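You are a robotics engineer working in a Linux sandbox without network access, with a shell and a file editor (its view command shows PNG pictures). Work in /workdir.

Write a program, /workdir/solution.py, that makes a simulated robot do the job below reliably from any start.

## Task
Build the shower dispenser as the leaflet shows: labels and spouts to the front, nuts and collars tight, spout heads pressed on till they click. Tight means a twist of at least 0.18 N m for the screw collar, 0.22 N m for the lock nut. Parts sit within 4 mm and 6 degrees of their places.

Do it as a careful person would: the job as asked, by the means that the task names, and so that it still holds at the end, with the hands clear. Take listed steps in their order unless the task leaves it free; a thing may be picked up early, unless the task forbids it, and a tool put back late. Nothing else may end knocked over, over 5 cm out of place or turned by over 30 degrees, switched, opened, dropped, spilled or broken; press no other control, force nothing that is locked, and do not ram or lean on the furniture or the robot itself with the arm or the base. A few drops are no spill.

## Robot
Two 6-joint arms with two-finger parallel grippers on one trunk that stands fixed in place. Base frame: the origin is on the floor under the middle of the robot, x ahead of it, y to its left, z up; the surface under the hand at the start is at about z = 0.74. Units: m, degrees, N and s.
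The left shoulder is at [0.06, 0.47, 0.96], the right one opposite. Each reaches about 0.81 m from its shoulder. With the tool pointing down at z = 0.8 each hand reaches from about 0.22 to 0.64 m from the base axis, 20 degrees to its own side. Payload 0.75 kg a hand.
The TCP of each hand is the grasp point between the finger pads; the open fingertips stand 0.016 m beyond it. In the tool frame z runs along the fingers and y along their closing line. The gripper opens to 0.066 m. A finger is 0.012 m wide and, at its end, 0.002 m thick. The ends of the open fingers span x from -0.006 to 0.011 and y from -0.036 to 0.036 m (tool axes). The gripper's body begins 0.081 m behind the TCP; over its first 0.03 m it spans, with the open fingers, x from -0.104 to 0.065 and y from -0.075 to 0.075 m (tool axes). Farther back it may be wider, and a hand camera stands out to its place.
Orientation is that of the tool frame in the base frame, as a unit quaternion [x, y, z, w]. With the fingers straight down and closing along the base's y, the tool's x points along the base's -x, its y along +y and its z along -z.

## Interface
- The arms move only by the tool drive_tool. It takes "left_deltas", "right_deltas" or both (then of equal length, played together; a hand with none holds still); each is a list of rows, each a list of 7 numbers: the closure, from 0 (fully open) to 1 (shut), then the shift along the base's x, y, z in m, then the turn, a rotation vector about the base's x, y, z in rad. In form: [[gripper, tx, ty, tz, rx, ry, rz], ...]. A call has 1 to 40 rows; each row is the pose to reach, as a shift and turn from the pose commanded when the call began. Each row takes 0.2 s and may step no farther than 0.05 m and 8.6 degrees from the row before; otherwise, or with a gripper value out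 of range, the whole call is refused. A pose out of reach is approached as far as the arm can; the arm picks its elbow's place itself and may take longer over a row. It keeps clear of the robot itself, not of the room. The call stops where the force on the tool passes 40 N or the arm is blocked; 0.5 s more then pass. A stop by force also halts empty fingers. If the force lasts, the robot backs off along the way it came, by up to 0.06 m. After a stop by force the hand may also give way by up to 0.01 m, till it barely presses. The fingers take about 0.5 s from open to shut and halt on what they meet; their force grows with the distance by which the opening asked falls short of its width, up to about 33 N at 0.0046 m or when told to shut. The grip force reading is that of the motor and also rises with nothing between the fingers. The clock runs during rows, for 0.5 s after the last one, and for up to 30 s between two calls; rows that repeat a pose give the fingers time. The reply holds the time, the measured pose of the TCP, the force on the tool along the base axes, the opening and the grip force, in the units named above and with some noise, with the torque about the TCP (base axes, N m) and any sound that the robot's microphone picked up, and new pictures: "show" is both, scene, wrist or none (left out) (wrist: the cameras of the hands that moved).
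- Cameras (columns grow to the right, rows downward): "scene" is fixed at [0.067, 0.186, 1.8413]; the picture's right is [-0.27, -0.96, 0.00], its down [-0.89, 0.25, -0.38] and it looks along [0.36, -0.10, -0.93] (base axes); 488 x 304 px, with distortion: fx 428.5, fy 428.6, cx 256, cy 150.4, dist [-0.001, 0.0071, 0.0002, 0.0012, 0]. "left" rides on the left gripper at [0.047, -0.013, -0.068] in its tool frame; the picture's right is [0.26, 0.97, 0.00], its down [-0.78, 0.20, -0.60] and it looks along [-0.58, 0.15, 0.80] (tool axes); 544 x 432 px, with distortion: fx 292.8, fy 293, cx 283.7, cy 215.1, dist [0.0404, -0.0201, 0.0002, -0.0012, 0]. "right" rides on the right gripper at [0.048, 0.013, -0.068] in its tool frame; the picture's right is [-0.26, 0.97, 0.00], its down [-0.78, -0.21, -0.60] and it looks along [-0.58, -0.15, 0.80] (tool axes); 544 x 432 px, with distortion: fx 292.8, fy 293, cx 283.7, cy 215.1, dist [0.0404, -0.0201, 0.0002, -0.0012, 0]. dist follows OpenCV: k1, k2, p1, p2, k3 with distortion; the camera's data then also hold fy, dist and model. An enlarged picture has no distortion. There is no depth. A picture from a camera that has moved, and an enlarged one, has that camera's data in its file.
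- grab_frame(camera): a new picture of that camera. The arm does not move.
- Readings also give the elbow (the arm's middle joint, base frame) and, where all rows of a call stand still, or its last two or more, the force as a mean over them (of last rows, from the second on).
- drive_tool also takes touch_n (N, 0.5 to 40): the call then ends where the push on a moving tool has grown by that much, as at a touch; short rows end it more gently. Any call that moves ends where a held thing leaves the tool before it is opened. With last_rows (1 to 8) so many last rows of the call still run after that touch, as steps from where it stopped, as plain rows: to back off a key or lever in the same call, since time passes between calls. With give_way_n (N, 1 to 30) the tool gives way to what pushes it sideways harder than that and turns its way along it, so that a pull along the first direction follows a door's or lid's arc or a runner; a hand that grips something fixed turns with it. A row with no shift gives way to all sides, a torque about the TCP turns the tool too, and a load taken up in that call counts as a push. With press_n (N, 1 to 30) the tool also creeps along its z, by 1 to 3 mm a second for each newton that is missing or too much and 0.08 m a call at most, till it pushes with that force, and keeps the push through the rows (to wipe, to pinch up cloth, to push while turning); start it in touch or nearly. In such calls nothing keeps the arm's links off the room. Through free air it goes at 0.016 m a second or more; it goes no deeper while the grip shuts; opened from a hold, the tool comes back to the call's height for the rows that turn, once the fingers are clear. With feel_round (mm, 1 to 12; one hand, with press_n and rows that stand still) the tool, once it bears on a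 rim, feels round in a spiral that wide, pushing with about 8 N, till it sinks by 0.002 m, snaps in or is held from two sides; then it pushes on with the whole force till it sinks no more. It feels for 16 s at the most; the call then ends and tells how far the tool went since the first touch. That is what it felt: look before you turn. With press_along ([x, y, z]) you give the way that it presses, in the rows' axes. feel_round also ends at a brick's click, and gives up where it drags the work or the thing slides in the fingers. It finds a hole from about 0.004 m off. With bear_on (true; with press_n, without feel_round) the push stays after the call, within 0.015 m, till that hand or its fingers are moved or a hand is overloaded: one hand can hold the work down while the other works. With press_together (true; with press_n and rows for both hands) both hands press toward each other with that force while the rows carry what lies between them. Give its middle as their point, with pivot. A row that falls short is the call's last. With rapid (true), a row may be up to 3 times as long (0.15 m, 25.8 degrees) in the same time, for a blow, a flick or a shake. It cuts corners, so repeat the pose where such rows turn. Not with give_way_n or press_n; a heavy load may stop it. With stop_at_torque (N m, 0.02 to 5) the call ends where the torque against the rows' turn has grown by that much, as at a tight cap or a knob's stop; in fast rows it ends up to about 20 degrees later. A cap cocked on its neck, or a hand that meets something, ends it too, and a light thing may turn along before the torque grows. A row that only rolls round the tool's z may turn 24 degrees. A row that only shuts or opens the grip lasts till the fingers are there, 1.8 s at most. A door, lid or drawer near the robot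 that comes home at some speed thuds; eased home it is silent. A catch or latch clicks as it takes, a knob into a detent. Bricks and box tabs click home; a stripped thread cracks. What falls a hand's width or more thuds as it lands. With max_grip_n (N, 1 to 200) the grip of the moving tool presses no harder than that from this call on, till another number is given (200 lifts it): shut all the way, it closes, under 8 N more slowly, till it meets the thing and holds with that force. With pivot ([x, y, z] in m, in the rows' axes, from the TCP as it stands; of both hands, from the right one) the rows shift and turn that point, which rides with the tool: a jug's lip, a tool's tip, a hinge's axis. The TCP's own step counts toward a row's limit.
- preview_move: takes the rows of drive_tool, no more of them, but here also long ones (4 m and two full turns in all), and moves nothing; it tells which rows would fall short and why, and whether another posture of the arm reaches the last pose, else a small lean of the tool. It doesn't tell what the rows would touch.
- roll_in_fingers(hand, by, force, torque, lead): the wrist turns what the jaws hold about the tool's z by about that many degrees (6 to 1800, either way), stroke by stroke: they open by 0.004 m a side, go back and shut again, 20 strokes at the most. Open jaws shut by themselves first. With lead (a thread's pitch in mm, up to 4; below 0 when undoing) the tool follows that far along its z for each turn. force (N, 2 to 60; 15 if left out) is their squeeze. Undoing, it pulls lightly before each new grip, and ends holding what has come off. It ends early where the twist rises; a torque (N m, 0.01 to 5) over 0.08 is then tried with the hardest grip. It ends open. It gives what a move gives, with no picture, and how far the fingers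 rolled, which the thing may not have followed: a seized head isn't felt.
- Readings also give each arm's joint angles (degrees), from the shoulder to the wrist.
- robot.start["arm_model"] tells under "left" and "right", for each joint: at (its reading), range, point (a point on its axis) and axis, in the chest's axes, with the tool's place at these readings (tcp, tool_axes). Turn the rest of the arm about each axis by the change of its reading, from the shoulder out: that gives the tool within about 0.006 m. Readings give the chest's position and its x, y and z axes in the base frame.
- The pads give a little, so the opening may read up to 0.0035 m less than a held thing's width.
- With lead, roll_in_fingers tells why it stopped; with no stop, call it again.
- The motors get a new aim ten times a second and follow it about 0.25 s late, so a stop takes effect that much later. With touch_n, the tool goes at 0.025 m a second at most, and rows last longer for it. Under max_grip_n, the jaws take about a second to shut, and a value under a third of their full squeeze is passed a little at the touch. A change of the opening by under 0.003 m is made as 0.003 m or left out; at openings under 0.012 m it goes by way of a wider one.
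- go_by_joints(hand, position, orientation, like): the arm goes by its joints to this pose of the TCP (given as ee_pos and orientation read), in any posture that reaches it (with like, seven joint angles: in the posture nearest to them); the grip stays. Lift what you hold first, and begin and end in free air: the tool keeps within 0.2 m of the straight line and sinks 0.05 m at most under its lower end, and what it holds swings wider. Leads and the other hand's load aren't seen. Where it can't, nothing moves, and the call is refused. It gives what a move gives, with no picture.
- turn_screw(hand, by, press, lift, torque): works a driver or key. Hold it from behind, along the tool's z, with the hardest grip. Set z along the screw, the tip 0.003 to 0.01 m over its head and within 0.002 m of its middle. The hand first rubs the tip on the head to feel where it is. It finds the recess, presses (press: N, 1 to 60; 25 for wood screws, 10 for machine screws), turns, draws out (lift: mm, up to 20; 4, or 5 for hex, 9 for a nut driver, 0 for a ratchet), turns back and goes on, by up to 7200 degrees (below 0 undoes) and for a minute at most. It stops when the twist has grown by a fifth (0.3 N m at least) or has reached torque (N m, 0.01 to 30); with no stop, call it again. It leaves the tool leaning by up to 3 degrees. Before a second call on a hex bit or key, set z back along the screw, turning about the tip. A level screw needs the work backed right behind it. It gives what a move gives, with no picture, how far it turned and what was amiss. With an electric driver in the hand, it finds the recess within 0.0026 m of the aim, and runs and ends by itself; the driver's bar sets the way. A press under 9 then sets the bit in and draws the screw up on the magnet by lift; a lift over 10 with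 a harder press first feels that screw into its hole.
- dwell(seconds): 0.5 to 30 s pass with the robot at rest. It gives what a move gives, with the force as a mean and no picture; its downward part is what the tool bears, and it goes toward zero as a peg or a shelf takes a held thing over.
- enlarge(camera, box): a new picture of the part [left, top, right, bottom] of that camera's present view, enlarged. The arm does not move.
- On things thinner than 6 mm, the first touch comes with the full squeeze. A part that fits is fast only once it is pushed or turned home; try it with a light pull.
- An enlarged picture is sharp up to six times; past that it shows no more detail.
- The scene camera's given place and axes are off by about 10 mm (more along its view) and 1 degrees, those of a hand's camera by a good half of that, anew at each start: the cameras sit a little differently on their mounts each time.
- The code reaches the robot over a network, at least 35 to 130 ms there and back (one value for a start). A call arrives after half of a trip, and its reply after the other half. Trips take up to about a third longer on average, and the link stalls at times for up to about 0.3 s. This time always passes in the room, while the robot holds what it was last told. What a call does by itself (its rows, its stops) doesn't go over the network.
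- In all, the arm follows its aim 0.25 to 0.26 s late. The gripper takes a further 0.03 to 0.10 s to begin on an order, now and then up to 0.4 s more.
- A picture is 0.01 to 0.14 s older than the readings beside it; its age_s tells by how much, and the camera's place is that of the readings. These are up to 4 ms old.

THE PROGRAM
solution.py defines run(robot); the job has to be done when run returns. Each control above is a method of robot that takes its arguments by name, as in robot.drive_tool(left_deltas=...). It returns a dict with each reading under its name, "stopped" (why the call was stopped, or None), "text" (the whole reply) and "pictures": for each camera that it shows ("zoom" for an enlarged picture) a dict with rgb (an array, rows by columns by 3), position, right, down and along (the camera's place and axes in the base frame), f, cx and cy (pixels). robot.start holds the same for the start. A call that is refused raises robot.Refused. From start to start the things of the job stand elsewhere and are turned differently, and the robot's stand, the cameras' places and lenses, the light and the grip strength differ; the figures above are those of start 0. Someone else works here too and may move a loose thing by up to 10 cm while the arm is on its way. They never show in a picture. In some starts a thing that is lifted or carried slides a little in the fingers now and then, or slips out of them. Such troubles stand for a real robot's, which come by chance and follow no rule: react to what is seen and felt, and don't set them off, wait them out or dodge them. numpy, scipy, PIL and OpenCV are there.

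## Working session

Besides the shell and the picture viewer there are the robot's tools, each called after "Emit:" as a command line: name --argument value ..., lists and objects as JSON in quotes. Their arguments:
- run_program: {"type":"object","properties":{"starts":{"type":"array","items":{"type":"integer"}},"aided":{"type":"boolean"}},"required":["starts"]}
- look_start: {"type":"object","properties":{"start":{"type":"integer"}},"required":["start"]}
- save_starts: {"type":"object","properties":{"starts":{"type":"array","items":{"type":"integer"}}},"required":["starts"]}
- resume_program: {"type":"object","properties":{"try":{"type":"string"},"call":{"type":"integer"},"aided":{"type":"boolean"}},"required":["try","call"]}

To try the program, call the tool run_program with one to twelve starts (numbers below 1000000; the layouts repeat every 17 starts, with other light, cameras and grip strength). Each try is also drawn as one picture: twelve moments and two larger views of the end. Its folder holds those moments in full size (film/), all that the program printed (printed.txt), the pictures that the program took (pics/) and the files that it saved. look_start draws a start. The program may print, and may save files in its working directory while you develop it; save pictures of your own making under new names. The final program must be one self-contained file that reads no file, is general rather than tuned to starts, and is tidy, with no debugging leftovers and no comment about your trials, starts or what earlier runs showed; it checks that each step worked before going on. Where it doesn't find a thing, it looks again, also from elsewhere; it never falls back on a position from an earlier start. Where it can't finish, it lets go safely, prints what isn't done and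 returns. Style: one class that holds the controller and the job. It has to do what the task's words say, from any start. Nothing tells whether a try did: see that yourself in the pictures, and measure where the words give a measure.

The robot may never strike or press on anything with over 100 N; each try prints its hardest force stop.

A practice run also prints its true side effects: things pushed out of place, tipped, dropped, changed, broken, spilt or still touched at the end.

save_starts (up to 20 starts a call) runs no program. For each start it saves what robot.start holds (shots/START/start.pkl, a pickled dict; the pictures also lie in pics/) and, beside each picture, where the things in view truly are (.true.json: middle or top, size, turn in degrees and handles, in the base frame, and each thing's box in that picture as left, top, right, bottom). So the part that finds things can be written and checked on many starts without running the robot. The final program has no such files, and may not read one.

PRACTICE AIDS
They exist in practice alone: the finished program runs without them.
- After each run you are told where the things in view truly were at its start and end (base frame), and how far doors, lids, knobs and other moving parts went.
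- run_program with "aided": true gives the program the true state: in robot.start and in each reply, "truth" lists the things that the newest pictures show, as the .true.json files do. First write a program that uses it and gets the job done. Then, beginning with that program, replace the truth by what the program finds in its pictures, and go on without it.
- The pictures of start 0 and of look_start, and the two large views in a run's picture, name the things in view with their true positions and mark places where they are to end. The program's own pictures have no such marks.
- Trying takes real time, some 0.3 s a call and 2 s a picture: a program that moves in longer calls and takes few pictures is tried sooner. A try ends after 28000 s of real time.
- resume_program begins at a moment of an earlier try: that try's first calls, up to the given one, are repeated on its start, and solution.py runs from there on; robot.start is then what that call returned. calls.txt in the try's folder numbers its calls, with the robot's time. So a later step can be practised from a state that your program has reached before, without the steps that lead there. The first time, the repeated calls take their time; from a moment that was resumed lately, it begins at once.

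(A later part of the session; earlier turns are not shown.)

Emit:
run_program --starts '[140,141,142,143,144,145,146,147,148,149,150,151]' --aided true

```text
start 140: the program ran to its end; ended at 2258 s after 1056 calls; force stops 0; side effects: none; picture: runs/044_start140/film.png
truly, at the start (base frame, m): shampoo flask middle [0.513, 0.26, 0.805], turned -91.0 degrees; shampoo sign middle [0.371, 0.35, 0.761], turned -92.0 degrees; pump insert middle [0.535, -0.146, 0.824], turned -90.0 degrees; conditioner flask middle [0.623, 0.495, 0.805], turned 82.0 degrees; conditioner sign middle [0.377, 0.49, 0.761], turned -92.0 degrees; pump insert middle [0.535, -0.206, 0.824], turned -90.0 degrees; body wash flask middle [0.477, 0.505, 0.805], turned 119.0 degrees; body wash sign middle [0.374, 0.42, 0.761], turned -92.0 degrees; locking yoke middle [0.236, 0.156, 0.754], turned -98.0 degrees; drip pan middle [0.313, 0.44, 0.749], turned -90.0 degrees; drip grid middle [0.245, 0.427, 0.754], turned -82.0 degrees; screw collar middle [0.455, -0.094, 0.749], turned -88.0 degrees; spout head middle [0.394, -0.039, 0.751], turned -92.0 degrees; screw collar middle [0.456, -0.187, 0.749], turned 6.0 degrees; spout head middle [0.222, -0.113, 0.751], turned -84.0 degrees; screw collar middle [0.381, -0.138, 0.749], turned -83.0 degrees
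truly, at the end (base frame, m): shampoo flask middle [0.438, 0.202, 0.811], turned -92.0 degrees; pump insert middle [0.438, 0.058, 0.835], turned -116.0 degrees; conditioner flask middle [0.438, 0.13, 0.811], turned -91.0 degrees; pump insert middle [0.438, 0.129, 0.835], turned -79.0 degrees; body wash flask middle [0.438, 0.058, 0.811], turned -91.0 degrees; pump insert middle [0.438, 0.202, 0.835], turned 140.0 degrees; locking yoke middle [0.439, 0.13, 0.854], turned -90.0 degrees; screw collar middle [0.438, 0.13, 0.873], turned 171.0 degrees; spout head middle [0.422, 0.129, 0.91], turned -90.0 degrees; screw collar middle [0.438, 0.058, 0.873], turned 116.0 degrees; spout head middle [0.424, 0.21, 0.91], turned -121.0 degrees; screw collar middle [0.438, 0.202, 0.873], turned -107.0 degrees; spout head middle [0.421, 0.058, 0.91], turned -90.0 degrees; lock nut middle [0.438, 0.262, 0.864], turned -11.0 degrees; lock nut middle [0.438, -0.002, 0.864], turned 154.0 degrees; slotted block middle [0.372, 0.42, 0.747], turned -92.0 degrees

start 141: the program ran to its end; ended at 2444 s after 1180 calls; force stops 0; side effects: none; picture: runs/044_start141/film.png
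truly, at the start (base frame, m): shampoo flask middle [0.735, 0.363, 0.805], turned -177.0 degrees; shampoo sign middle [0.45, 0.185, 0.761], turned -82.0 degrees; pump insert middle [0.642, -0.287, 0.824], turned -109.0 degrees; conditioner flask middle [0.668, 0.256, 0.805], turned -14.0 degrees; conditioner sign middle [0.43, 0.324, 0.761], turned -82.0 degrees; pump insert middle [0.623, -0.343, 0.824], turned -109.0 degrees; body wash flask middle [0.558, 0.185, 0.805], turned 39.0 degrees; body wash sign middle [0.44, 0.254, 0.761], turned -82.0 degrees; pump insert middle [0.603, -0.4, 0.824], turned -109.0 degrees; locking yoke middle [0.32, 0.003, 0.754], turned -94.0 degrees; drip pan middle [0.329, 0.292, 0.749], turned -95.0 degrees; drip grid middle [0.244, 0.226, 0.754], turned -89.0 degrees; screw collar middle [0.483, -0.215, 0.749], turned -91.0 degrees; spout head middle [0.41, -0.196, 0.751], turned 110.0 degrees; screw collar middle [0.502, -0.278, 0.749], turned -101.0 degrees; spout head middle [0.396, -0.266, 0.751], turned 134.0 degrees
truly, at the end (base frame, m): shampoo flask middle [0.487, 0.052, 0.811], turned -91.0 degrees; shampoo sign middle [0.447, 0.053, 0.779], turned -90.0 degrees; conditioner flask middle [0.487, -0.02, 0.811], turned -90.0 degrees; conditioner sign middle [0.446, -0.021, 0.779], turned 90.0 degrees; body wash flask middle [0.488, -0.092, 0.811], turned -91.0 degrees; body wash sign middle [0.446, -0.092, 0.779], turned -90.0 degrees; locking yoke middle [0.488, -0.021, 0.854], turned -90.0 degrees; drip pan middle [0.409, -0.02, 0.755], turned 90.0 degrees; drip grid middle [0.407, -0.021, 0.764], turned 90.0 degrees; screw collar middle [0.487, 0.052, 0.873], turned -53.0 degrees; spout head middle [0.471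, -0.093, 0.91], turned -90.0 degrees; screw collar middle [0.487, -0.02, 0.873], turned -96.0 degrees; spout head middle [0.471, -0.02, 0.91], turned -90.0 degrees; screw collar middle [0.488, -0.092, 0.873], turned -77.0 degrees; spout head middle [0.471, 0.052, 0.91], turned -90.0 degrees; lock nut middle [0.488, 0.112, 0.864], turned -32.0 degrees

start 142: the program ran to its end; ended at 2470 s after 1150 calls; force stops 0; side effects: none; picture: runs/044_start142/film.png
truly, at the start (base frame, m): shampoo flask middle [0.586, 0.438, 0.805], turned 22.0 degrees; shampoo sign middle [0.399, 0.289, 0.761], turned -83.0 degrees; pump insert middle [0.503, -0.121, 0.824], turned -81.0 degrees; conditioner flask middle [0.53, 0.0, 0.805], turned 145.0 degrees; conditioner sign middle [0.382, 0.428, 0.761], turned -83.0 degrees; pump insert middle [0.512, -0.18, 0.824], turned -81.0 degrees; body wash flask middle [0.58, 0.577, 0.805], turned 94.0 degrees; body wash sign middle [0.39, 0.359, 0.761], turned -83.0 degrees; pump insert middle [0.521, -0.239, 0.824], turned -81.0 degrees; locking yoke middle [0.242, 0.02, 0.754], turned -96.0 degrees; drip pan middle [0.289, 0.332, 0.749], turned -93.0 degrees; drip grid middle [0.219, 0.314, 0.754], turned -85.0 degrees; screw collar middle [0.397, -0.181, 0.749], turned -91.0 degrees; spout head middle [0.403, -0.098, 0.751], turned 113.0 degrees; screw collar middle [0.384, -0.234, 0.749], turned -5.0 degrees; spout head middle [0.272, -0.226, 0.751], turned -116.0 degrees
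truly, at the end (base frame, m): shampoo flask middle [0.439, 0.153, 0.811], turned -90.0 degrees; shampoo sign middle [0.395, 0.152, 0.779], turned 90.0 degrees; conditioner flask middle [0.438, 0.08, 0.811], turned -91.0 degrees; conditioner sign middle [0.396, 0.079, 0.779], turned -90.0 degrees; pump insert middle [0.438, 0.081, 0.835], turned -121.0 degrees; body wash flask middle [0.438, 0.008, 0.811], turned -91.0 degrees; body wash sign middle [0.396, 0.007, 0.779], turned 90.0 degrees; pump insert middle [0.439, 0.008, 0.835], turned -164.0 degrees; locking yoke middle [0.438, 0.079, 0.854], turned -90.0 degrees; drip pan middle [0.358, 0.079, 0.755], turned 90.0 degrees; drip grid middle [0.36, 0.079, 0.764], turned -90.0 degrees; screw collar middle [0.439, 0.153, 0.873], turned 52.0 degrees; spout head middle [0.423, 0.008, 0.91], turned -90.0 degrees; screw collar middle [0.438, 0.08, 0.873], turned 110.0 degrees; spout head middle [0.422, 0.153, 0.91], turned -89.0 degrees; screw collar middle [0.438, 0.008, 0.873], turned -125.0 degrees

start 143: the program ran to its end; ended at 2241 s after 1053 calls; force stops 0; side effects: none; picture: runs/044_start143/film.png
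truly, at the start (base frame, m): shampoo flask middle [0.626, 0.482, 0.805], turned 87.0 degrees; shampoo sign middle [0.464, 0.248, 0.761], turned -78.0 degrees; pump insert middle [0.583, -0.313, 0.824], turned -104.0 degrees; conditioner flask middle [0.556, 0.174, 0.805], turned 160.0 degrees; conditioner sign middle [0.435, 0.385, 0.761], turned -78.0 degrees; pump insert middle [0.568, -0.371, 0.824], turned -104.0 degrees; body wash flask middle [0.616, 0.283, 0.805], turned 155.0 degrees; body wash sign middle [0.45, 0.316, 0.761], turned -78.0 degrees; pump insert middle [0.554, -0.429, 0.824], turned -104.0 degrees; locking yoke middle [0.292, -0.023, 0.754], turned -105.0 degrees; drip pan middle [0.353, 0.271, 0.749], turned -89.0 degrees; drip grid middle [0.284, 0.327, 0.754], turned -89.0 degrees; screw collar middle [0.539, -0.185, 0.749], turned -119.0 degrees; spout head middle [0.455, -0.209, 0.751], turned 73.0 degrees; screw collar middle [0.458, -0.314, 0.749], turned -127.0 degrees; spout head middle [0.364, -0.246, 0.751], turned 163.0 degrees
truly, at the end (base frame, m): shampoo flask middle [0.488, 0.052, 0.811], turned -90.0 degrees; shampoo sign middle [0.447, 0.051, 0.779], turned -90.0 degrees; pump insert middle [0.488, 0.051, 0.835], turned -37.0 degrees; conditioner flask middle [0.489, -0.019, 0.811], turned -90.0 degrees; conditioner sign middle [0.446, -0.02, 0.779], turned 90.0 degrees; pump insert middle [0.489, -0.02, 0.835], turned -141.0 degrees; body wash flask middle [0.488, -0.092, 0.811], turned -92.0 degrees; body wash sign middle [0.445, -0.093, 0.779], turned -90.0 degrees; pump insert middle [0.488, -0.092, 0.835], turned -157.0 degrees; locking yoke middle [0.487, -0.02, 0.854], turned -90.0 degrees; drip pan middle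 [0.408, -0.021, 0.755], turned 90.0 degrees; drip grid middle [0.411, -0.023, 0.764], turned 90.0 degrees; screw collar middle [0.489, -0.019, 0.873], turned -128.0 degrees; spout head middle [0.472, -0.092, 0.91], turned -90.0 degrees; screw collar middle [0.488, -0.092, 0.873], turned -140.0 degrees; spout head middle [0.472, 0.051, 0.91], turned -91.0 degrees

start 144: the program ran to its end; ended at 2263 s after 1155 calls; force stops 0; side effects: none; picture: runs/044_start144/film.png
truly, at the start (base frame, m): shampoo flask middle [0.53, 0.336, 0.805], turned -26.0 degrees; shampoo sign middle [0.43, 0.215, 0.761], turned -84.0 degrees; pump insert middle [0.508, -0.359, 0.824], turned -69.0 degrees; conditioner flask middle [0.242, 0.124, 0.805], turned 78.0 degrees; conditioner sign middle [0.415, 0.354, 0.761], turned -84.0 degrees; pump insert middle [0.529, -0.415, 0.824], turned -69.0 degrees; body wash flask middle [0.542, 0.243, 0.805], turned 74.0 degrees; body wash sign middle [0.423, 0.285, 0.761], turned -84.0 degrees; pump insert middle [0.55, -0.471, 0.824], turned -69.0 degrees; locking yoke middle [0.274, -0.096, 0.754], turned -92.0 degrees; drip pan middle [0.309, 0.316, 0.749], turned -81.0 degrees; drip grid middle [0.229, 0.263, 0.754], turned -93.0 degrees; screw collar middle [0.381, -0.291, 0.749], turned -102.0 degrees; spout head middle [0.406, -0.228, 0.751], turned -113.0 degrees; screw collar middle [0.387, -0.371, 0.749], turned -65.0 degrees; spout head middle [0.284, -0.295, 0.751], turned -68.0 degrees
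truly, at the end (base frame, m): shampoo flask middle [0.437, 0.002, 0.811], turned -91.0 degrees; shampoo sign middle [0.397, 0.002, 0.779], turned -90.0 degrees; pump insert middle [0.438, 0.002, 0.835], turned -32.0 degrees; conditioner flask middle [0.438, -0.07, 0.811], turned -92.0 degrees; conditioner sign middle [0.395, -0.069, 0.779], turned -90.0 degrees; pump insert middle [0.439, -0.142, 0.835], turned -12.0 degrees; body wash flask middle [0.438, -0.142, 0.811], turned -92.0 degrees; body wash sign middle [0.396, -0.141, 0.779], turned -90.0 degrees; pump insert middle [0.438, -0.07, 0.835], turned -106.0 degrees; locking yoke middle [0.438, -0.071, 0.854], turned 91.0 degrees; drip pan middle [0.359, -0.07, 0.755], turned 90.0 degrees; drip grid middle [0.358, -0.072, 0.764], turned 90.0 degrees; screw collar middle [0.438, -0.07, 0.873], turned -107.0 degrees; spout head middle [0.421, 0.002, 0.91], turned -90.0 degrees; screw collar middle [0.437, 0.002, 0.873], turned -61.0 degrees; spout head middle [0.423, -0.142, 0.91], turned -90.0 degrees

start 145: the program ran to its end; ended at 3590 s after 2019 calls; force stops 2, the hardest at 40 N; side effects: none; picture: runs/044_start145/film.png
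truly, at the start (base frame, m): shampoo flask middle [0.61, 0.414, 0.805], turned -147.0 degrees; shampoo sign middle [0.495, 0.262, 0.761], turned -97.0 degrees; pump insert middle [0.596, -0.165, 0.824], turned -102.0 degrees; conditioner flask middle [0.763, 0.247, 0.805], turned -129.0 degrees; pump insert middle [0.584, -0.224, 0.824], turned -102.0 degrees; body wash flask middle [0.467, 0.529, 0.805], turned 147.0 degrees; body wash sign middle [0.503, 0.331, 0.761], turned -97.0 degrees; pump insert middle [0.571, -0.282, 0.824], turned -102.0 degrees; locking yoke middle [0.318, 0.067, 0.754], turned -94.0 degrees; drip pan middle [0.418, 0.296, 0.749], turned -82.0 degrees; drip grid middle [0.321, 0.386, 0.754], turned -101.0 degrees; screw collar middle [0.396, -0.106, 0.749], turned -74.0 degrees; spout head middle [0.4, -0.22, 0.751], turned -83.0 degrees; screw collar middle [0.482, -0.198, 0.749], turned -79.0 degrees; spout head middle [0.484, -0.261, 0.751], turned -110.0 degrees; screw collar middle [0.573, -0.382, 0.749], turned -51.0 degrees
truly, at the end (base frame, m): shampoo sign middle [0.496, 0.103, 0.779], turned 90.0 degrees; pump insert middle [0.538, -0.042, 0.835], turned -57.0 degrees; conditioner flask middle [0.538, 0.03, 0.811], turned -91.0 degrees; conditioner sign middle [0.496, 0.029, 0.779], turned 90.0 degrees; pump insert middle [0.538, 0.03, 0.835], turned -12.0 degrees; body wash flask middle [0.538, -0.042, 0.811], turned -92.0 degrees; body wash sign middle [0.503, 0.329, 0.761], turned -97.0 degrees; locking yoke middle [0.538, 0.03, 0.854], turned -89.0 degrees; drip pan middle [0.459, 0.029, 0.755], turned 90.0 degrees; drip grid middle [0.459, 0.027, 0.764], turned 90.0 degrees; screw collar middle [0.538, 0.101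, 0.873], turned 0.0 degrees; spout head middle [0.522, 0.101, 0.91], turned -90.0 degrees; screw collar middle [0.538, 0.03, 0.873], turned 74.0 degrees; screw collar middle [0.538, -0.042, 0.873], turned -44.0 degrees; lock nut middle [0.538, 0.162, 0.864], turned -42.0 degrees; lock nut middle [0.538, -0.102, 0.864], turned 9.0 degrees

start 146: the program ran to its end; ended at 2609 s after 1140 calls; force stops 0; side effects: none; picture: runs/044_start146/film.png
truly, at the start (base frame, m): shampoo flask middle [0.521, -0.016, 0.805], turned 163.0 degrees; shampoo sign middle [0.393, 0.17, 0.761], turned -87.0 degrees; pump insert middle [0.517, -0.273, 0.824], turned -101.0 degrees; conditioner flask middle [0.515, 0.215, 0.805], turned 151.0 degrees; conditioner sign middle [0.386, 0.31, 0.761], turned -87.0 degrees; pump insert middle [0.505, -0.332, 0.824], turned -101.0 degrees; body wash flask middle [0.696, 0.272, 0.805], turned -49.0 degrees; body wash sign middle [0.389, 0.24, 0.761], turned -87.0 degrees; pump insert middle [0.493, -0.391, 0.824], turned -101.0 degrees; locking yoke middle [0.24, -0.105, 0.754], turned -93.0 degrees; drip pan middle [0.298, 0.219, 0.749], turned -79.0 degrees; drip grid middle [0.2, 0.249, 0.754], turned -87.0 degrees; screw collar middle [0.416, -0.261, 0.749], turned -76.0 degrees; spout head middle [0.319, -0.3, 0.751], turned -101.0 degrees; screw collar middle [0.398, -0.362, 0.749], turned 53.0 degrees; spout head middle [0.313, -0.376, 0.751], turned -53.0 degrees
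truly, at the end (base frame, m): shampoo flask middle [0.438, 0.002, 0.811], turned -91.0 degrees; shampoo sign middle [0.326, 0.159, 0.742], turned -63.0 degrees; conditioner flask middle [0.438, -0.07, 0.811], turned -91.0 degrees; conditioner sign middle [0.397, -0.071, 0.779], turned 90.0 degrees; body wash flask middle [0.438, -0.142, 0.811], turned -91.0 degrees; body wash sign middle [0.397, -0.143, 0.779], turned -90.0 degrees; locking yoke middle [0.438, -0.071, 0.854], turned -90.0 degrees; drip pan middle [0.358, -0.07, 0.755], turned 90.0 degrees; drip grid middle [0.356, -0.07, 0.764], turned 90.0 degrees; screw collar middle [0.438, -0.142, 0.873], turned -13.0 degrees; spout head middle [0.422, -0.07, 0.91], turned -89.0 degrees; screw collar middle [0.438, -0.07, 0.873], turned -131.0 degrees; spout head middle [0.421, -0.141, 0.91], turned -90.0 degrees; screw collar middle [0.438, 0.002, 0.873], turned -28.0 degrees; spout head middle [0.422, 0.002, 0.91], turned -90.0 degrees; lock nut middle [0.438, 0.062, 0.864], turned -15.0 degrees

start 147: the program ran to its end; ended at 2535 s after 1177 calls; force stops 0; side effects: none; picture: runs/044_start147/film.png
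truly, at the start (base frame, m): shampoo flask middle [0.513, 0.1, 0.805], turned 31.0 degrees; shampoo sign middle [0.36, 0.236, 0.761], turned -88.0 degrees; pump insert middle [0.514, -0.218, 0.824], turned -97.0 degrees; conditioner flask middle [0.493, 0.263, 0.805], turned -42.0 degrees; conditioner sign middle [0.354, 0.376, 0.761], turned -88.0 degrees; pump insert middle [0.507, -0.278, 0.824], turned -97.0 degrees; body wash flask middle [0.647, 0.41, 0.805], turned 123.0 degrees; body wash sign middle [0.357, 0.306, 0.761], turned -88.0 degrees; pump insert middle [0.499, -0.337, 0.824], turned -97.0 degrees; locking yoke middle [0.25, 0.079, 0.754], turned -82.0 degrees; drip pan middle [0.263, 0.421, 0.749], turned 99.0 degrees; drip grid middle [0.468, 0.448, 0.754], turned -90.0 degrees; screw collar middle [0.399, -0.175, 0.749], turned -103.0 degrees; spout head middle [0.325, -0.162, 0.751], turned -95.0 degrees; screw collar middle [0.423, -0.232, 0.749], turned -83.0 degrees; spout head middle [0.317, -0.264, 0.751], turned 52.0 degrees
truly, at the end (base frame, m): shampoo flask middle [0.438, 0.101, 0.811], turned -90.0 degrees; conditioner flask middle [0.438, 0.031, 0.811], turned -90.0 degrees; body wash flask middle [0.438, -0.042, 0.811], turned -92.0 degrees; body wash sign middle [0.396, -0.041, 0.779], turned 90.0 degrees; locking yoke middle [0.438, 0.03, 0.854], turned -90.0 degrees; drip pan middle [0.358, 0.029, 0.755], turned -90.0 degrees; screw collar middle [0.438, 0.031, 0.873], turned -3.0 degrees; spout head middle [0.422, 0.03, 0.91], turned -90.0 degrees; screw collar middle [0.438, -0.042, 0.873], turned 75.0 degrees; spout head middle [0.421, 0.102, 0.91], turned -89.0 degrees; lock nut middle [0.438, -0.102, 0.864],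 turned -51.0 degrees; slotted block middle [0.355, 0.306, 0.747], turned -85.0 degrees; pump gantry middle [0.506, -0.278, 0.803], turned -97.0 degrees

start 148: the program ran to its end; ended at 2778 s after 1368 calls; force stops 0; side effects: none; picture: runs/044_start148/film.png
truly, at the start (base frame, m): shampoo flask middle [0.55, 0.357, 0.805], turned 45.0 degrees; shampoo sign middle [0.473, 0.314, 0.761], turned -88.0 degrees; pump insert middle [0.623, -0.253, 0.824], turned -101.0 degrees; conditioner flask middle [0.544, 0.259, 0.805], turned -21.0 degrees; conditioner sign middle [0.469, 0.454, 0.761], turned -88.0 degrees; pump insert middle [0.611, -0.312, 0.824], turned -101.0 degrees; body wash flask middle [0.7, 0.455, 0.805], turned -117.0 degrees; body wash sign middle [0.471, 0.384, 0.761], turned -88.0 degrees; pump insert middle [0.6, -0.371, 0.824], turned -101.0 degrees; locking yoke middle [0.384, 0.053, 0.754], turned -90.0 degrees; drip pan middle [0.412, 0.361, 0.749], turned -89.0 degrees; drip grid middle [0.333, 0.389, 0.754], turned -88.0 degrees; screw collar middle [0.572, -0.177, 0.749], turned -63.0 degrees; spout head middle [0.366, -0.212, 0.751], turned -89.0 degrees; screw collar middle [0.514, -0.268, 0.749], turned -58.0 degrees; spout head middle [0.433, -0.261, 0.751], turned -87.0 degrees
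truly, at the end (base frame, m): shampoo flask middle [0.538, 0.102, 0.811], turned -90.0 degrees; shampoo sign middle [0.495, 0.103, 0.779], turned 90.0 degrees; pump insert middle [0.539, -0.042, 0.835], turned -69.0 degrees; conditioner flask middle [0.538, 0.03, 0.811], turned -89.0 degrees; conditioner sign middle [0.515, 0.457, 0.742], turned -93.0 degrees; pump insert middle [0.537, 0.03, 0.835], turned -119.0 degrees; body wash flask middle [0.538, -0.042, 0.811], turned -91.0 degrees; body wash sign middle [0.495, -0.041, 0.779], turned -90.0 degrees; pump insert middle [0.538, 0.102, 0.835], turned -78.0 degrees; locking yoke middle [0.537, 0.031, 0.854], turned -90.0 degrees; drip pan middle [0.457, 0.031, 0.755], turned -90.0 degrees; drip grid middle [0.46, 0.029, 0.764], turned 90.0 degrees; screw collar middle [0.538, -0.042, 0.873], turned -39.0 degrees; spout head middle [0.521, 0.03, 0.91], turned -90.0 degrees; screw collar middle [0.538, 0.03, 0.873], turned 160.0 degrees; spout head middle [0.523, -0.042, 0.91], turned -90.0 degrees

start 149: the program ran to its end; ended at 1320 s after 589 calls; force stops 0; side effects: none; picture: runs/044_start149/film.png
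truly, at the start (base frame, m): shampoo flask middle [0.514, 0.184, 0.805], turned 14.0 degrees; shampoo sign middle [0.379, 0.261, 0.761], turned -88.0 degrees; pump insert middle [0.475, -0.204, 0.824], turned -69.0 degrees; conditioner flask middle [0.243, 0.523, 0.805], turned 30.0 degrees; conditioner sign middle [0.375, 0.401, 0.761], turned -88.0 degrees; pump insert middle [0.496, -0.26, 0.824], turned -69.0 degrees; body wash flask middle [0.481, 0.339, 0.805], turned -132.0 degrees; body wash sign middle [0.377, 0.331, 0.761], turned -88.0 degrees; pump insert middle [0.517, -0.316, 0.824], turned -69.0 degrees; locking yoke middle [0.221, -0.02, 0.754], turned -85.0 degrees; drip pan middle [0.316, 0.354, 0.749], turned -88.0 degrees; drip grid middle [0.234, 0.291, 0.754], turned -96.0 degrees; screw collar middle [0.387, -0.207, 0.749], turned -104.0 degrees; spout head middle [0.304, -0.185, 0.751], turned -126.0 degrees; screw collar middle [0.38, -0.283, 0.749], turned -75.0 degrees; spout head middle [0.29, -0.279, 0.751], turned -67.0 degrees
truly, at the end (base frame, m): shampoo flask middle [0.438, 0.103, 0.811], turned -90.0 degrees; shampoo sign middle [0.396, 0.103, 0.779], turned -90.0 degrees; pump insert middle [0.475, -0.204, 0.824], turned -69.0 degrees; conditioner flask middle [0.244, 0.494, 0.764], turned 139.0 degrees; conditioner sign middle [0.395, 0.029, 0.779], turned 90.0 degrees; pump insert middle [0.496, -0.26, 0.824], turned -69.0 degrees; body wash flask middle [0.439, -0.042, 0.811], turned -90.0 degrees; body wash sign middle [0.396, -0.041, 0.779], turned 90.0 degrees; pump insert middle [0.517, -0.316, 0.824], turned -69.0 degrees; locking yoke middle [0.221, -0.02, 0.754], turned -85.0 degrees; drip pan middle [0.359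, 0.029, 0.755], turned 90.0 degrees; drip grid middle [0.358, 0.031, 0.764], turned 90.0 degrees; screw collar middle [0.387, -0.207, 0.749], turned -104.0 degrees; spout head middle [0.304, -0.185, 0.751], turned -126.0 degrees; screw collar middle [0.38, -0.283, 0.749], turned -75.0 degrees; spout head middle [0.29, -0.279, 0.751], turned -67.0 degrees

start 150: the program ran to its end; ended at 2209 s after 1045 calls; force stops 0; side effects: none; picture: runs/044_start150/film.png
truly, at the start (base frame, m): shampoo flask middle [0.636, 0.352, 0.805], turned 164.0 degrees; shampoo sign middle [0.431, 0.143, 0.761], turned -104.0 degrees; pump insert middle [0.525, -0.311, 0.824], turned -106.0 degrees; conditioner flask middle [0.543, 0.264, 0.805], turned -166.0 degrees; conditioner sign middle [0.465, 0.279, 0.761], turned -104.0 degrees; pump insert middle [0.508, -0.369, 0.824], turned -106.0 degrees; body wash flask middle [0.505, 0.016, 0.805], turned 100.0 degrees; body wash sign middle [0.448, 0.211, 0.761], turned -104.0 degrees; pump insert middle [0.491, -0.426, 0.824], turned -106.0 degrees; locking yoke middle [0.251, -0.073, 0.754], turned -88.0 degrees; drip pan middle [0.352, 0.236, 0.749], turned 86.0 degrees; drip grid middle [0.239, 0.226, 0.754], turned -96.0 degrees; screw collar middle [0.5, -0.194, 0.749], turned -114.0 degrees; spout head middle [0.312, -0.29, 0.751], turned -100.0 degrees; screw collar middle [0.389, -0.302, 0.749], turned -79.0 degrees; spout head middle [0.348, -0.358, 0.751], turned -89.0 degrees
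truly, at the end (base frame, m): shampoo flask middle [0.438, 0.001, 0.811], turned -90.0 degrees; shampoo sign middle [0.397, 0.001, 0.779], turned -90.0 degrees; pump insert middle [0.438, -0.142, 0.835], turned 110.0 degrees; conditioner flask middle [0.439, -0.07, 0.811], turned -90.0 degrees; conditioner sign middle [0.396, -0.07, 0.779], turned 90.0 degrees; pump insert middle [0.438, -0.07, 0.835], turned -165.0 degrees; body wash flask middle [0.439, -0.143, 0.811], turned -90.0 degrees; body wash sign middle [0.396, -0.141, 0.779], turned 90.0 degrees; locking yoke middle [0.438, -0.071, 0.854], turned -90.0 degrees; drip pan middle [0.359, -0.07, 0.758], turned -90.0 degrees; drip grid middle [0.356, -0.069, 0.767], turned 90.0 degrees; screw collar middle [0.438, 0.001, 0.873], turned -112.0 degrees; spout head middle [0.422, -0.071, 0.911], turned -89.0 degrees; screw collar middle [0.439, -0.07, 0.873], turned 177.0 degrees; spout head middle [0.422, -0.142, 0.911], turned -90.0 degrees; screw collar middle [0.439, -0.143, 0.873], turned 131.0 degrees

start 151: the program ran to its end; ended at 2719 s after 1347 calls; force stops 0; side effects: none; picture: runs/044_start151/film.png
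truly, at the start (base frame, m): shampoo flask middle [0.558, 0.26, 0.805], turned -148.0 degrees; shampoo sign middle [0.481, 0.266, 0.761], turned -79.0 degrees; pump insert middle [0.532, -0.218, 0.824], turned -85.0 degrees; conditioner flask middle [0.672, 0.347, 0.805], turned -173.0 degrees; conditioner sign middle [0.454, 0.403, 0.761], turned -79.0 degrees; pump insert middle [0.537, -0.278, 0.824], turned -85.0 degrees; body wash flask middle [0.574, 0.385, 0.805], turned 146.0 degrees; body wash sign middle [0.468, 0.334, 0.761], turned -79.0 degrees; pump insert middle [0.541, -0.338, 0.824], turned -85.0 degrees; locking yoke middle [0.274, 0.031, 0.754], turned -85.0 degrees; drip pan middle [0.381, 0.386, 0.749], turned -97.0 degrees; drip grid middle [0.28, 0.371, 0.754], turned -86.0 degrees; screw collar middle [0.432, -0.146, 0.749], turned -136.0 degrees; spout head middle [0.297, -0.166, 0.751], turned -90.0 degrees; screw collar middle [0.436, -0.217, 0.749], turned -60.0 degrees; spout head middle [0.335, -0.288, 0.751], turned -70.0 degrees
truly, at the end (base frame, m): shampoo flask middle [0.488, 0.102, 0.811], turned -90.0 degrees; shampoo sign middle [0.446, 0.102, 0.779], turned -90.0 degrees; pump insert middle [0.488, 0.03, 0.835], turned -155.0 degrees; conditioner flask middle [0.489, 0.031, 0.811], turned -90.0 degrees; conditioner sign middle [0.447, 0.03, 0.779], turned -90.0 degrees; pump insert middle [0.488, -0.042, 0.835], turned -139.0 degrees; body wash flask middle [0.489, -0.042, 0.811], turned -90.0 degrees; body wash sign middle [0.446, -0.045, 0.785], turned -90.0 degrees; pump insert middle [0.488, 0.101, 0.835], turned -139.0 degrees; locking yoke middle [0.488, 0.029, 0.854], turned -90.0 degrees; drip pan middle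 [0.407, 0.03, 0.755], turned 90.0 degrees; drip grid middle [0.408, 0.031, 0.764], turned 90.0 degrees; screw collar middle [0.489, -0.042, 0.873], turned -155.0 degrees; spout head middle [0.472, -0.042, 0.911], turned -90.0 degrees; screw collar middle [0.488, 0.102, 0.873], turned 96.0 degrees; spout head middle [0.472, 0.03, 0.91], turned -90.0 degrees
```

```bash
cd /workdir; for d in runs/044_*; do echo "== $d"; grep -E "Starting over|STOPPED|Error|Looking|DONE|crack|pop|taps ([5-9]|[1-9][0-9])|DROPPED|FOUND|LOST|SKIPPED" $d/log.txt | grep -v "over: dropped" | sed -e 's/  */ /g' | cut -c1-150 | uniq -c | sed -e 's/^ *1 //' | head -30; done
```

```text
== runs/044_start140
DROPPED drip pan row 1
FOUND drip pan [313.36 442.32 738.85] tilt 0 true-est [-2.4 -0.3 1.2] yaw 0 tilt 0
 INSERTED body wash sign taps 7
DROPPED conditioner flask row 1
FOUND conditioner flask [619.2 493.76 739.02] tilt 0 true-est [-3.2 1.2 0.5] yaw -1 tilt 0
DROPPED locking yoke row 1
FOUND locking yoke [245.25 160.7 750.99] tilt 0 true-est [-0.2 0.3 1. ] yaw 0 tilt 0
DROPPED spout head row 2
FOUND spout head [ 329.63 -295.14 739.15] tilt 0 true-est [ 76.8 419.3 161.4] yaw 162 tilt 1
DONE 1056 3563
== runs/044_start141
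DROPPED drip pan row 1
FOUND drip pan [331.59 293.42 740.46] tilt 0 true-est [-1.6 -0.4 -0.5] yaw 0 tilt 0
DROPPED drip grid row 2
FOUND drip grid [242.55 228.08 739.83] tilt 0 true-est [ 0.4 -1.1 0.2] yaw 0 tilt 0
DROPPED conditioner sign row 2
FOUND conditioner sign [428.57 323.94 744.24] tilt 0 true-est [0.4 2.1 4.8] yaw 0 tilt 16
Starting over: out of the left arm's reach.
FOUND conditioner sign [428.78 325.13 743.42] tilt 0 true-est [ 0.2 -1.1 0.6] yaw 0 tilt 0
DROPPED lock nut row 1
FOUND lock nut [ 298.98 -292.14 739.84] tilt 0 
DROPPED screw collar row 1
FOUND screw collar [ 480.96 -214.37 739.63] tilt 0 true-est [ 0. -1.6 0.2] yaw -4 tilt 0
DROPPED screw collar row 1
FOUND screw collar [ 503.98 -276.36 738.96] tilt 0 true-est [-1. -0.6 0.9] yaw -2 tilt 0
 INSERTED spout head taps 5
DONE 1180 3822
== runs/044_start142
DROPPED body wash sign row 2
FOUND body wash sign [385.96 360.28 742.68] tilt 0 true-est [ 2. -2.3 1.3] yaw 0 tilt 0
 INSERTED conditioner sign taps 5
 INSERTED shampoo sign taps 6
DROPPED shampoo flask row 1
FOUND shampoo flask [576.72 440.57 763.08] tilt 90 true-est [ 1.4 -2. 0.9] yaw -171 tilt 90
DROPPED screw collar row 2
FOUND screw collar [ 395.54 -179.87 739.32] tilt 0 true-est [ 1.5 -1.1 0.5] yaw 5 tilt 0
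DONE 1150 3768
== runs/044_start143
DROPPED drip grid row 1
FOUND drip grid [282.73 333.49 740.04] tilt 0 true-est [ 0.3 -3.5 -0. ] yaw 0 tilt 0
 INSERTED body wash sign taps 5
 INSERTED spout head taps 6
DROPPED spout head row 1
FOUND spout head [ 479.87 -376.1 738.5 ] tilt 0 true-est [ -9.2 171.7 3. ] yaw 146 tilt 0
DONE 1053 3514
== runs/044_start144
DROPPED spout head row 1
FOUND spout head [ 411.55 -267.93 739.78] tilt 0 true-est [1.8 5.4 1.7] yaw 0 tilt 0
DROPPED drip pan row 1
FOUND drip pan [312.04 312.49 739.68] tilt 0 true-est [-2. 4.5 0.3] yaw 0 tilt 0
DROPPED shampoo flask row 1
FOUND shampoo flask [531.63 327.54 739.8 ] tilt 0 true-est [-2.6 6.5 -0.3] yaw 0 tilt 0
DROPPED lock nut row 1
FOUND lock nut [ 225.56 -453.57 739.29] tilt 0 
DROPPED lock nut row 1
FOUND lock nut [ 208.04 -369.18 740.15] tilt 0 
Starting over: the lock nut is not where it was.
LOST lock nut []
SKIPPED lock nut the lock nut was not found
DROPPED screw collar row 2
FOUND screw collar [ 379.69 -375.08 739.67] tilt 0 true-est [4.3 5.1 0.2] yaw 4 tilt 0
DROPPED screw collar row 2
FOUND screw collar [ 373.03 -294.81 739.39] tilt 0 true-est [3. 4.8 0.5] yaw -2 tilt 0
DROPPED spout head row 1
FOUND spout head [ 293.17 -293.95 740.38] tilt 0 true-est [3. 4. 1.1] yaw 1 tilt 0
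DONE 1155 3444
== runs/044_start145
      4 Looking on: there is no place to look from.
DROPPED drip grid row 1
FOUND drip grid [325.91 383.48 741.21] tilt 0 true-est [-4.9 3.5 -1.2] yaw 1 tilt 0
DROPPED body wash sign row 1
FOUND body wash sign [506.83 320.87 743.92] tilt 0 true-est [-5.8 8.1 4.1] yaw 2 tilt 14
Starting over: no clear way for the left arm.
 INSERTED body wash sign taps 12
FOUND body wash sign [508.29 326.86 744. ] tilt 0 true-est [-5.3 3.1 5. ] yaw 1 tilt 16
Starting over: no clear way for the left arm.
 STOPPED stopped in row 3 (left hand): the held thing left the tool; the commanded pose is now the measured one
FOUND body wash sign [435.06 348.23 742.47] tilt 90 true-est [-6.1 5.8 -0.5] yaw -55 tilt 90
 STOPPED stopped in row 2 (left hand): the force on the tool passed its limit at 40 N (the readings are from after the stop); the commanded pose is no
Starting over: the fingers missed the body wash sign.
FOUND body wash sign [436.72 357.01 741.75] tilt 90 true-est [-5.7 3.6 0.2] yaw 64 tilt 90
DROPPED shampoo sign row 2
FOUND shampoo sign [496.8 254.6 743.65] tilt 0 true-est [-4.8 5.4 0.4] yaw 0 tilt 0
Looking again: no grasp is found.
FOUND body wash sign [436.57 355.83 742.26] tilt 90 true-est [-5.6 4.8 -0.3] yaw 44 tilt 90
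 STOPPED stopped in row 2 (left hand): the force on the tool passed its limit at 40 N (the readings are from after the stop); the commanded pose is no
 INSERTED body wash sign taps 5
 INSERTED body wash sign taps 6
      2  INSERTED body wash sign taps 5
 INSERTED body wash sign taps 8
SKIPPED body wash sign the tries at this step are used up
 INSERTED conditioner flask taps 10
DROPPED lock nut row 2
FOUND lock nut [ 321.97 -240.74 740.16] tilt 0 
DROPPED screw collar row 2
FOUND screw collar [ 395.83 -113.26 740.24] tilt 0 true-est [-0.8 4.3 -0.4] yaw -5 tilt 0
DONE 2019 5331
== runs/044_start146
Looking again: no grasp is found.
FOUND drip grid [200.11 250.55 741.65] tilt 0 true-est [-0.1 -1.6 -1.6] yaw 0 tilt 0
DROPPED drip grid row 1
FOUND drip grid [208.96 245.85 740.21] tilt 0 true-est [ 0. -0.8 -0.2] yaw 0 tilt 0
DROPPED shampoo sign row 2
FOUND shampoo sign [310.25 151.62 742.02] tilt 90 true-est [ 0.6 -0.4 -0. ] yaw 70 tilt 90
Looking again: no grasp is found.
FOUND shampoo sign [310.51 152.17 741.88] tilt 90 true-est [ 0.3 -0.8 0.1] yaw 59 tilt 90
Looking again: no grasp is found.
FOUND shampoo sign [311.43 152.43 742.16] tilt 90 true-est [-0.6 -1.2 -0.2] yaw 29 tilt 90
Looking again: no grasp is found.
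FOUND shampoo sign [310.56 151.84 742.37] tilt 90 true-est [ 0.3 -0.5 -0.4] yaw 54 tilt 90
Looking again: no grasp is found.
FOUND shampoo sign [310.63 152.01 741.99] tilt 90 true-est [ 0.2 -0.6 0. ] yaw 23 tilt 90
Looking again: no grasp is found.
FOUND shampoo sign [310.36 151.63 742.07] tilt 90 true-est [ 0.5 -0.3 -0.1] yaw 34 tilt 90
Looking again: no grasp is found.
FOUND shampoo sign [310.54 152.43 742.36] tilt 90 true-est [ 0.3 -1.1 -0.4] yaw 39 tilt 90
Looking again: no grasp is found.
FOUND shampoo sign [310.6 151.97 742.3 ] tilt 90 true-est [ 0.2 -0.6 -0.3] yaw 50 tilt 90
Looking again: no grasp is found.
FOUND shampoo sign [310.47 152.1 741.85] tilt 90 true-est [ 0.3 -0.7 0.2] yaw 34 tilt 90
Looking again: no grasp is found.
FOUND shampoo sign [310.24 151.72 742.28] tilt 90 true-est [ 0.6 -0.4 -0.3] yaw 49 tilt 90
Looking again: no grasp is found.
FOUND shampoo sign [310.44 151.73 742.04] tilt 90 true-est [ 0.4 -0.4 -0. ] yaw 44 tilt 90
Looking again: no grasp is found.
FOUND shampoo sign [311.14 152.16 741.94] tilt 90 true-est [-0.3 -0.8 0.1] yaw 55 tilt 90
Looking again: no grasp is found.
FOUND shampoo sign [310.84 151.98 742.3 ] tilt 90 true-est [-0. -0.6 -0.3] yaw 64 tilt 90
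== runs/044_start147
DROPPED drip grid row 2
FOUND drip grid [472.03 453.09 739.77] tilt 0 true-est [-7. -5.1 0.2] yaw 0 tilt 0
DROPPED body wash sign row 2
FOUND body wash sign [362.35 308.5 743.99] tilt 0 true-est [-7.4 -2.5 5. ] yaw 0 tilt 15
Starting over: no clear way for the left arm.
FOUND body wash sign [365.37 309.54 744.09] tilt 0 true-est [-9.4 -3.5 4.9] yaw -8 tilt 15
Starting over: the body wash sign is not where it was.
FOUND body wash sign [362.26 314.07 743.71] tilt 0 true-est [-6.3 -8.1 5.3] yaw 1 tilt 15
DROPPED locking yoke row 2
FOUND locking yoke [258.63 83.3 752.32] tilt 0 true-est [-7.6 -3.3 -0.3] yaw 0 tilt 0
DROPPED screw collar row 2
FOUND screw collar [ 406.64 -174.7 740.18] tilt 0 true-est [-7.6 -3.3 -0.3] yaw -3 tilt 0
 INSERTED spout head taps 6
 INSERTED spout head taps 8
DROPPED spout head row 2
LOST spout head [([0.422, 0.03, 0.91], 1), ([0.421, 0.102, 0.91], 1)]
SKIPPED spout head the spout head was not found
DONE 1177 4138
== runs/044_start148
DROPPED conditioner sign row 2
FOUND conditioner sign [529.89 463.18 741.68] tilt 90 true-est [ 2.1 -6.9 0.3] yaw -20 tilt 90
Looking again: no grasp is found.
FOUND conditioner sign [529.51 462.82 740.98] tilt 90 true-est [ 2.5 -6.8 1. ] yaw 15 tilt 90
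Looking again: no grasp is found.
FOUND conditioner sign [529.72 462.86 741.46] tilt 90 true-est [ 2.3 -6.6 0.5] yaw -36 tilt 90
Looking again: no grasp is found.
FOUND conditioner sign [529.23 462.98 741.19] tilt 90 true-est [ 2.8 -6.8 0.8] yaw -21 tilt 90
Looking again: no grasp is found.
FOUND conditioner sign [529.09 462.43 741.53] tilt 90 true-est [ 2.9 -6.3 0.5] yaw -15 tilt 90
Looking again: no grasp is found.
FOUND conditioner sign [529.62 462.38 741.64] tilt 90 true-est [ 2.4 -6.2 0.4] yaw 33 tilt 90
Looking again: no grasp is found.
FOUND conditioner sign [528.97 462.66 741.57] tilt 90 true-est [ 3. -6.6 0.4] yaw -11 tilt 90
Looking again: no grasp is found.
FOUND conditioner sign [529.9 462.96 741.53] tilt 90 true-est [ 2.1 -6.7 0.5] yaw -51 tilt 90
Looking again: no grasp is found.
FOUND conditioner sign [529.62 462.42 741.13] tilt 90 true-est [ 2.4 -6.3 0.9] yaw -57 tilt 90
Looking again: no grasp is found.
FOUND conditioner sign [529.66 462.21 742.47] tilt 90 true-est [ 2.3 -5.8 -0.5] yaw -25 tilt 90
Looking again: no grasp is found.
FOUND conditioner sign [529.84 462.89 742.09] tilt 90 true-est [ 2.2 -6.6 -0.1] yaw -11 tilt 90
Looking again: no grasp is found.
FOUND conditioner sign [529.83 462.37 740.88] tilt 90 true-est [ 2.1 -6.2 1.1] yaw 39 tilt 90
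Looking again: no grasp is found.
FOUND conditioner sign [529.16 462.86 741.29] tilt 90 true-est [ 2.8 -6.8 0.7] yaw 11 tilt 90
Looking again: no grasp is found.
FOUND conditioner sign [530.2 462.02 741.63] tilt 90 true-est [ 1.8 -6. 0.4] yaw -16 tilt 90
Looking again: no grasp is found.
FOUND conditioner sign [530.02 463.02 742.14] tilt 90 true-est [ 2. -6.7 -0.1] yaw 16 tilt 90
== runs/044_start149
Starting over: the drip grid is not where it was.
FOUND drip grid [190.63 379.93 739.24] tilt 0 true-est [ 5.4 -0.9 0.8] yaw -1 tilt 0
DROPPED drip grid row 1
FOUND drip grid [198.36 377.44 739.85] tilt 0 true-est [ 4.6 -0.4 0.2] yaw 0 tilt 0
DROPPED conditioner flask row 1
FOUND conditioner flask [288.28 450.57 763.44] tilt 90 true-est [5.4 0.7 0.6] yaw 179 tilt 90
Looking again: no grasp is found.
FOUND conditioner flask [288.02 451.07 763.43] tilt 90 true-est [5.6 0.2 0.6] yaw 0 tilt 90
Looking again: no grasp is found.
FOUND conditioner flask [288.32 450.54 763.59] tilt 90 true-est [5.3 0.7 0.4] yaw 179 tilt 90
Looking again: no grasp is found.
FOUND conditioner flask [288.52 450.83 763.89] tilt 90 true-est [5. 0.4 0.1] yaw 0 tilt 90
Looking again: no grasp is found.
FOUND conditioner flask [288.58 451.12 763.74] tilt 90 true-est [5.2 0.3 0.3] yaw 179 tilt 90
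Looking again: no grasp is found.
FOUND conditioner flask [288.3 451.13 763.58] tilt 90 true-est [5.3 0.1 0.4] yaw 179 tilt 90
Looking again: no grasp is found.
FOUND conditioner flask [288.49 451.13 763.86] tilt 90 true-est [5.2 0.2 0.1] yaw 179 tilt 90
Looking again: no grasp is found.
FOUND conditioner flask [288.37 451.21 763.29] tilt 90 true-est [5.4 0.2 0.7] yaw 179 tilt 90
Looking again: no grasp is found.
FOUND conditioner flask [288.3 451.33 763.74] tilt 90 true-est [ 5.3 -0.1 0.3] yaw 179 tilt 90
Looking again: no grasp is found.
FOUND conditioner flask [287.67 451.38 763.52] tilt 90 true-est [ 6. -0.1 0.5] yaw 179 tilt 90
Looking again: no grasp is found.
FOUND conditioner flask [288.45 450.68 763.2 ] tilt 90 true-est [5.3 0.7 0.8] yaw 179 tilt 90
Looking again: no grasp is found.
FOUND conditioner flask [288.81 450.88 764.05] tilt 90 true-est [ 4.8 0.4 -0. ] yaw 0 tilt 90
Looking again: no grasp is found.
FOUND conditioner flask [288.53 450.94 763.54] tilt 90 true-est [5.2 0.4 0.5] yaw 179 tilt 90
== runs/044_start150
DROPPED body wash flask row 2
FOUND body wash flask [506.51 14.51 739.47] tilt 0 true-est [ 4.5 -3.5 0. ] yaw 0 tilt 0
DROPPED shampoo flask row 1
FOUND shampoo flask [625.4 356.99 737.93] tilt 0 true-est [ 4.6 -2. 1.6] yaw 90 tilt 0
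DROPPED locking yoke row 2
FOUND locking yoke [242.86 -74.88 751.53] tilt 0 true-est [ 5.1 -3.1 0.5] yaw 0 tilt 0
DROPPED lock nut row 2
LOST lock nut []
SKIPPED lock nut the lock nut was not found
DONE 1045 3356
== runs/044_start151
DROPPED body wash sign row 2
FOUND body wash sign [467.31 336.48 744.02] tilt 0 true-est [-0.3 -1.5 5. ] yaw 2 tilt 15
Starting over: no clear way for the left arm.
FOUND body wash sign [468.17 335.27 743.38] tilt 0 true-est [-0.2 -0.3 5.6] yaw 2 tilt 15
Starting over: the body wash sign is not where it was.
FOUND body wash sign [468.09 334.66 743.45] tilt 0 true-est [-0.1 0.3 5.6] yaw 0 tilt 15
DROPPED shampoo sign row 1
FOUND shampoo sign [476.2 261.67 744.55] tilt 0 true-est [-1.2 2.3 -0.6] yaw 0 tilt 0
DROPPED body wash flask row 1
FOUND body wash flask [575.39 382.83 739.57] tilt 0 true-est [-1.4 2.2 -0.1] yaw 89 tilt 0
DROPPED conditioner flask row 2
FOUND conditioner flask [674.57 343.67 739.72] tilt 0 true-est [-1.6 2.3 -0.2] yaw 0 tilt 0
DROPPED locking yoke row 1
FOUND locking yoke [272.94 29.8 749.87] tilt 0 true-est [-0.9 1.2 2.1] yaw 0 tilt 0
DROPPED lock nut row 2
FOUND lock nut [ 292.46 -211.55 739.21] tilt 0 
DROPPED spout head row 2
FOUND spout head [ 471.34 -386.68 741.24] tilt 0 true-est [-120.7 103.2 0.3] yaw 4 tilt 0
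 INSERTED spout head taps 30
 INSERTED spout head taps 6
DONE 1347 4603
```

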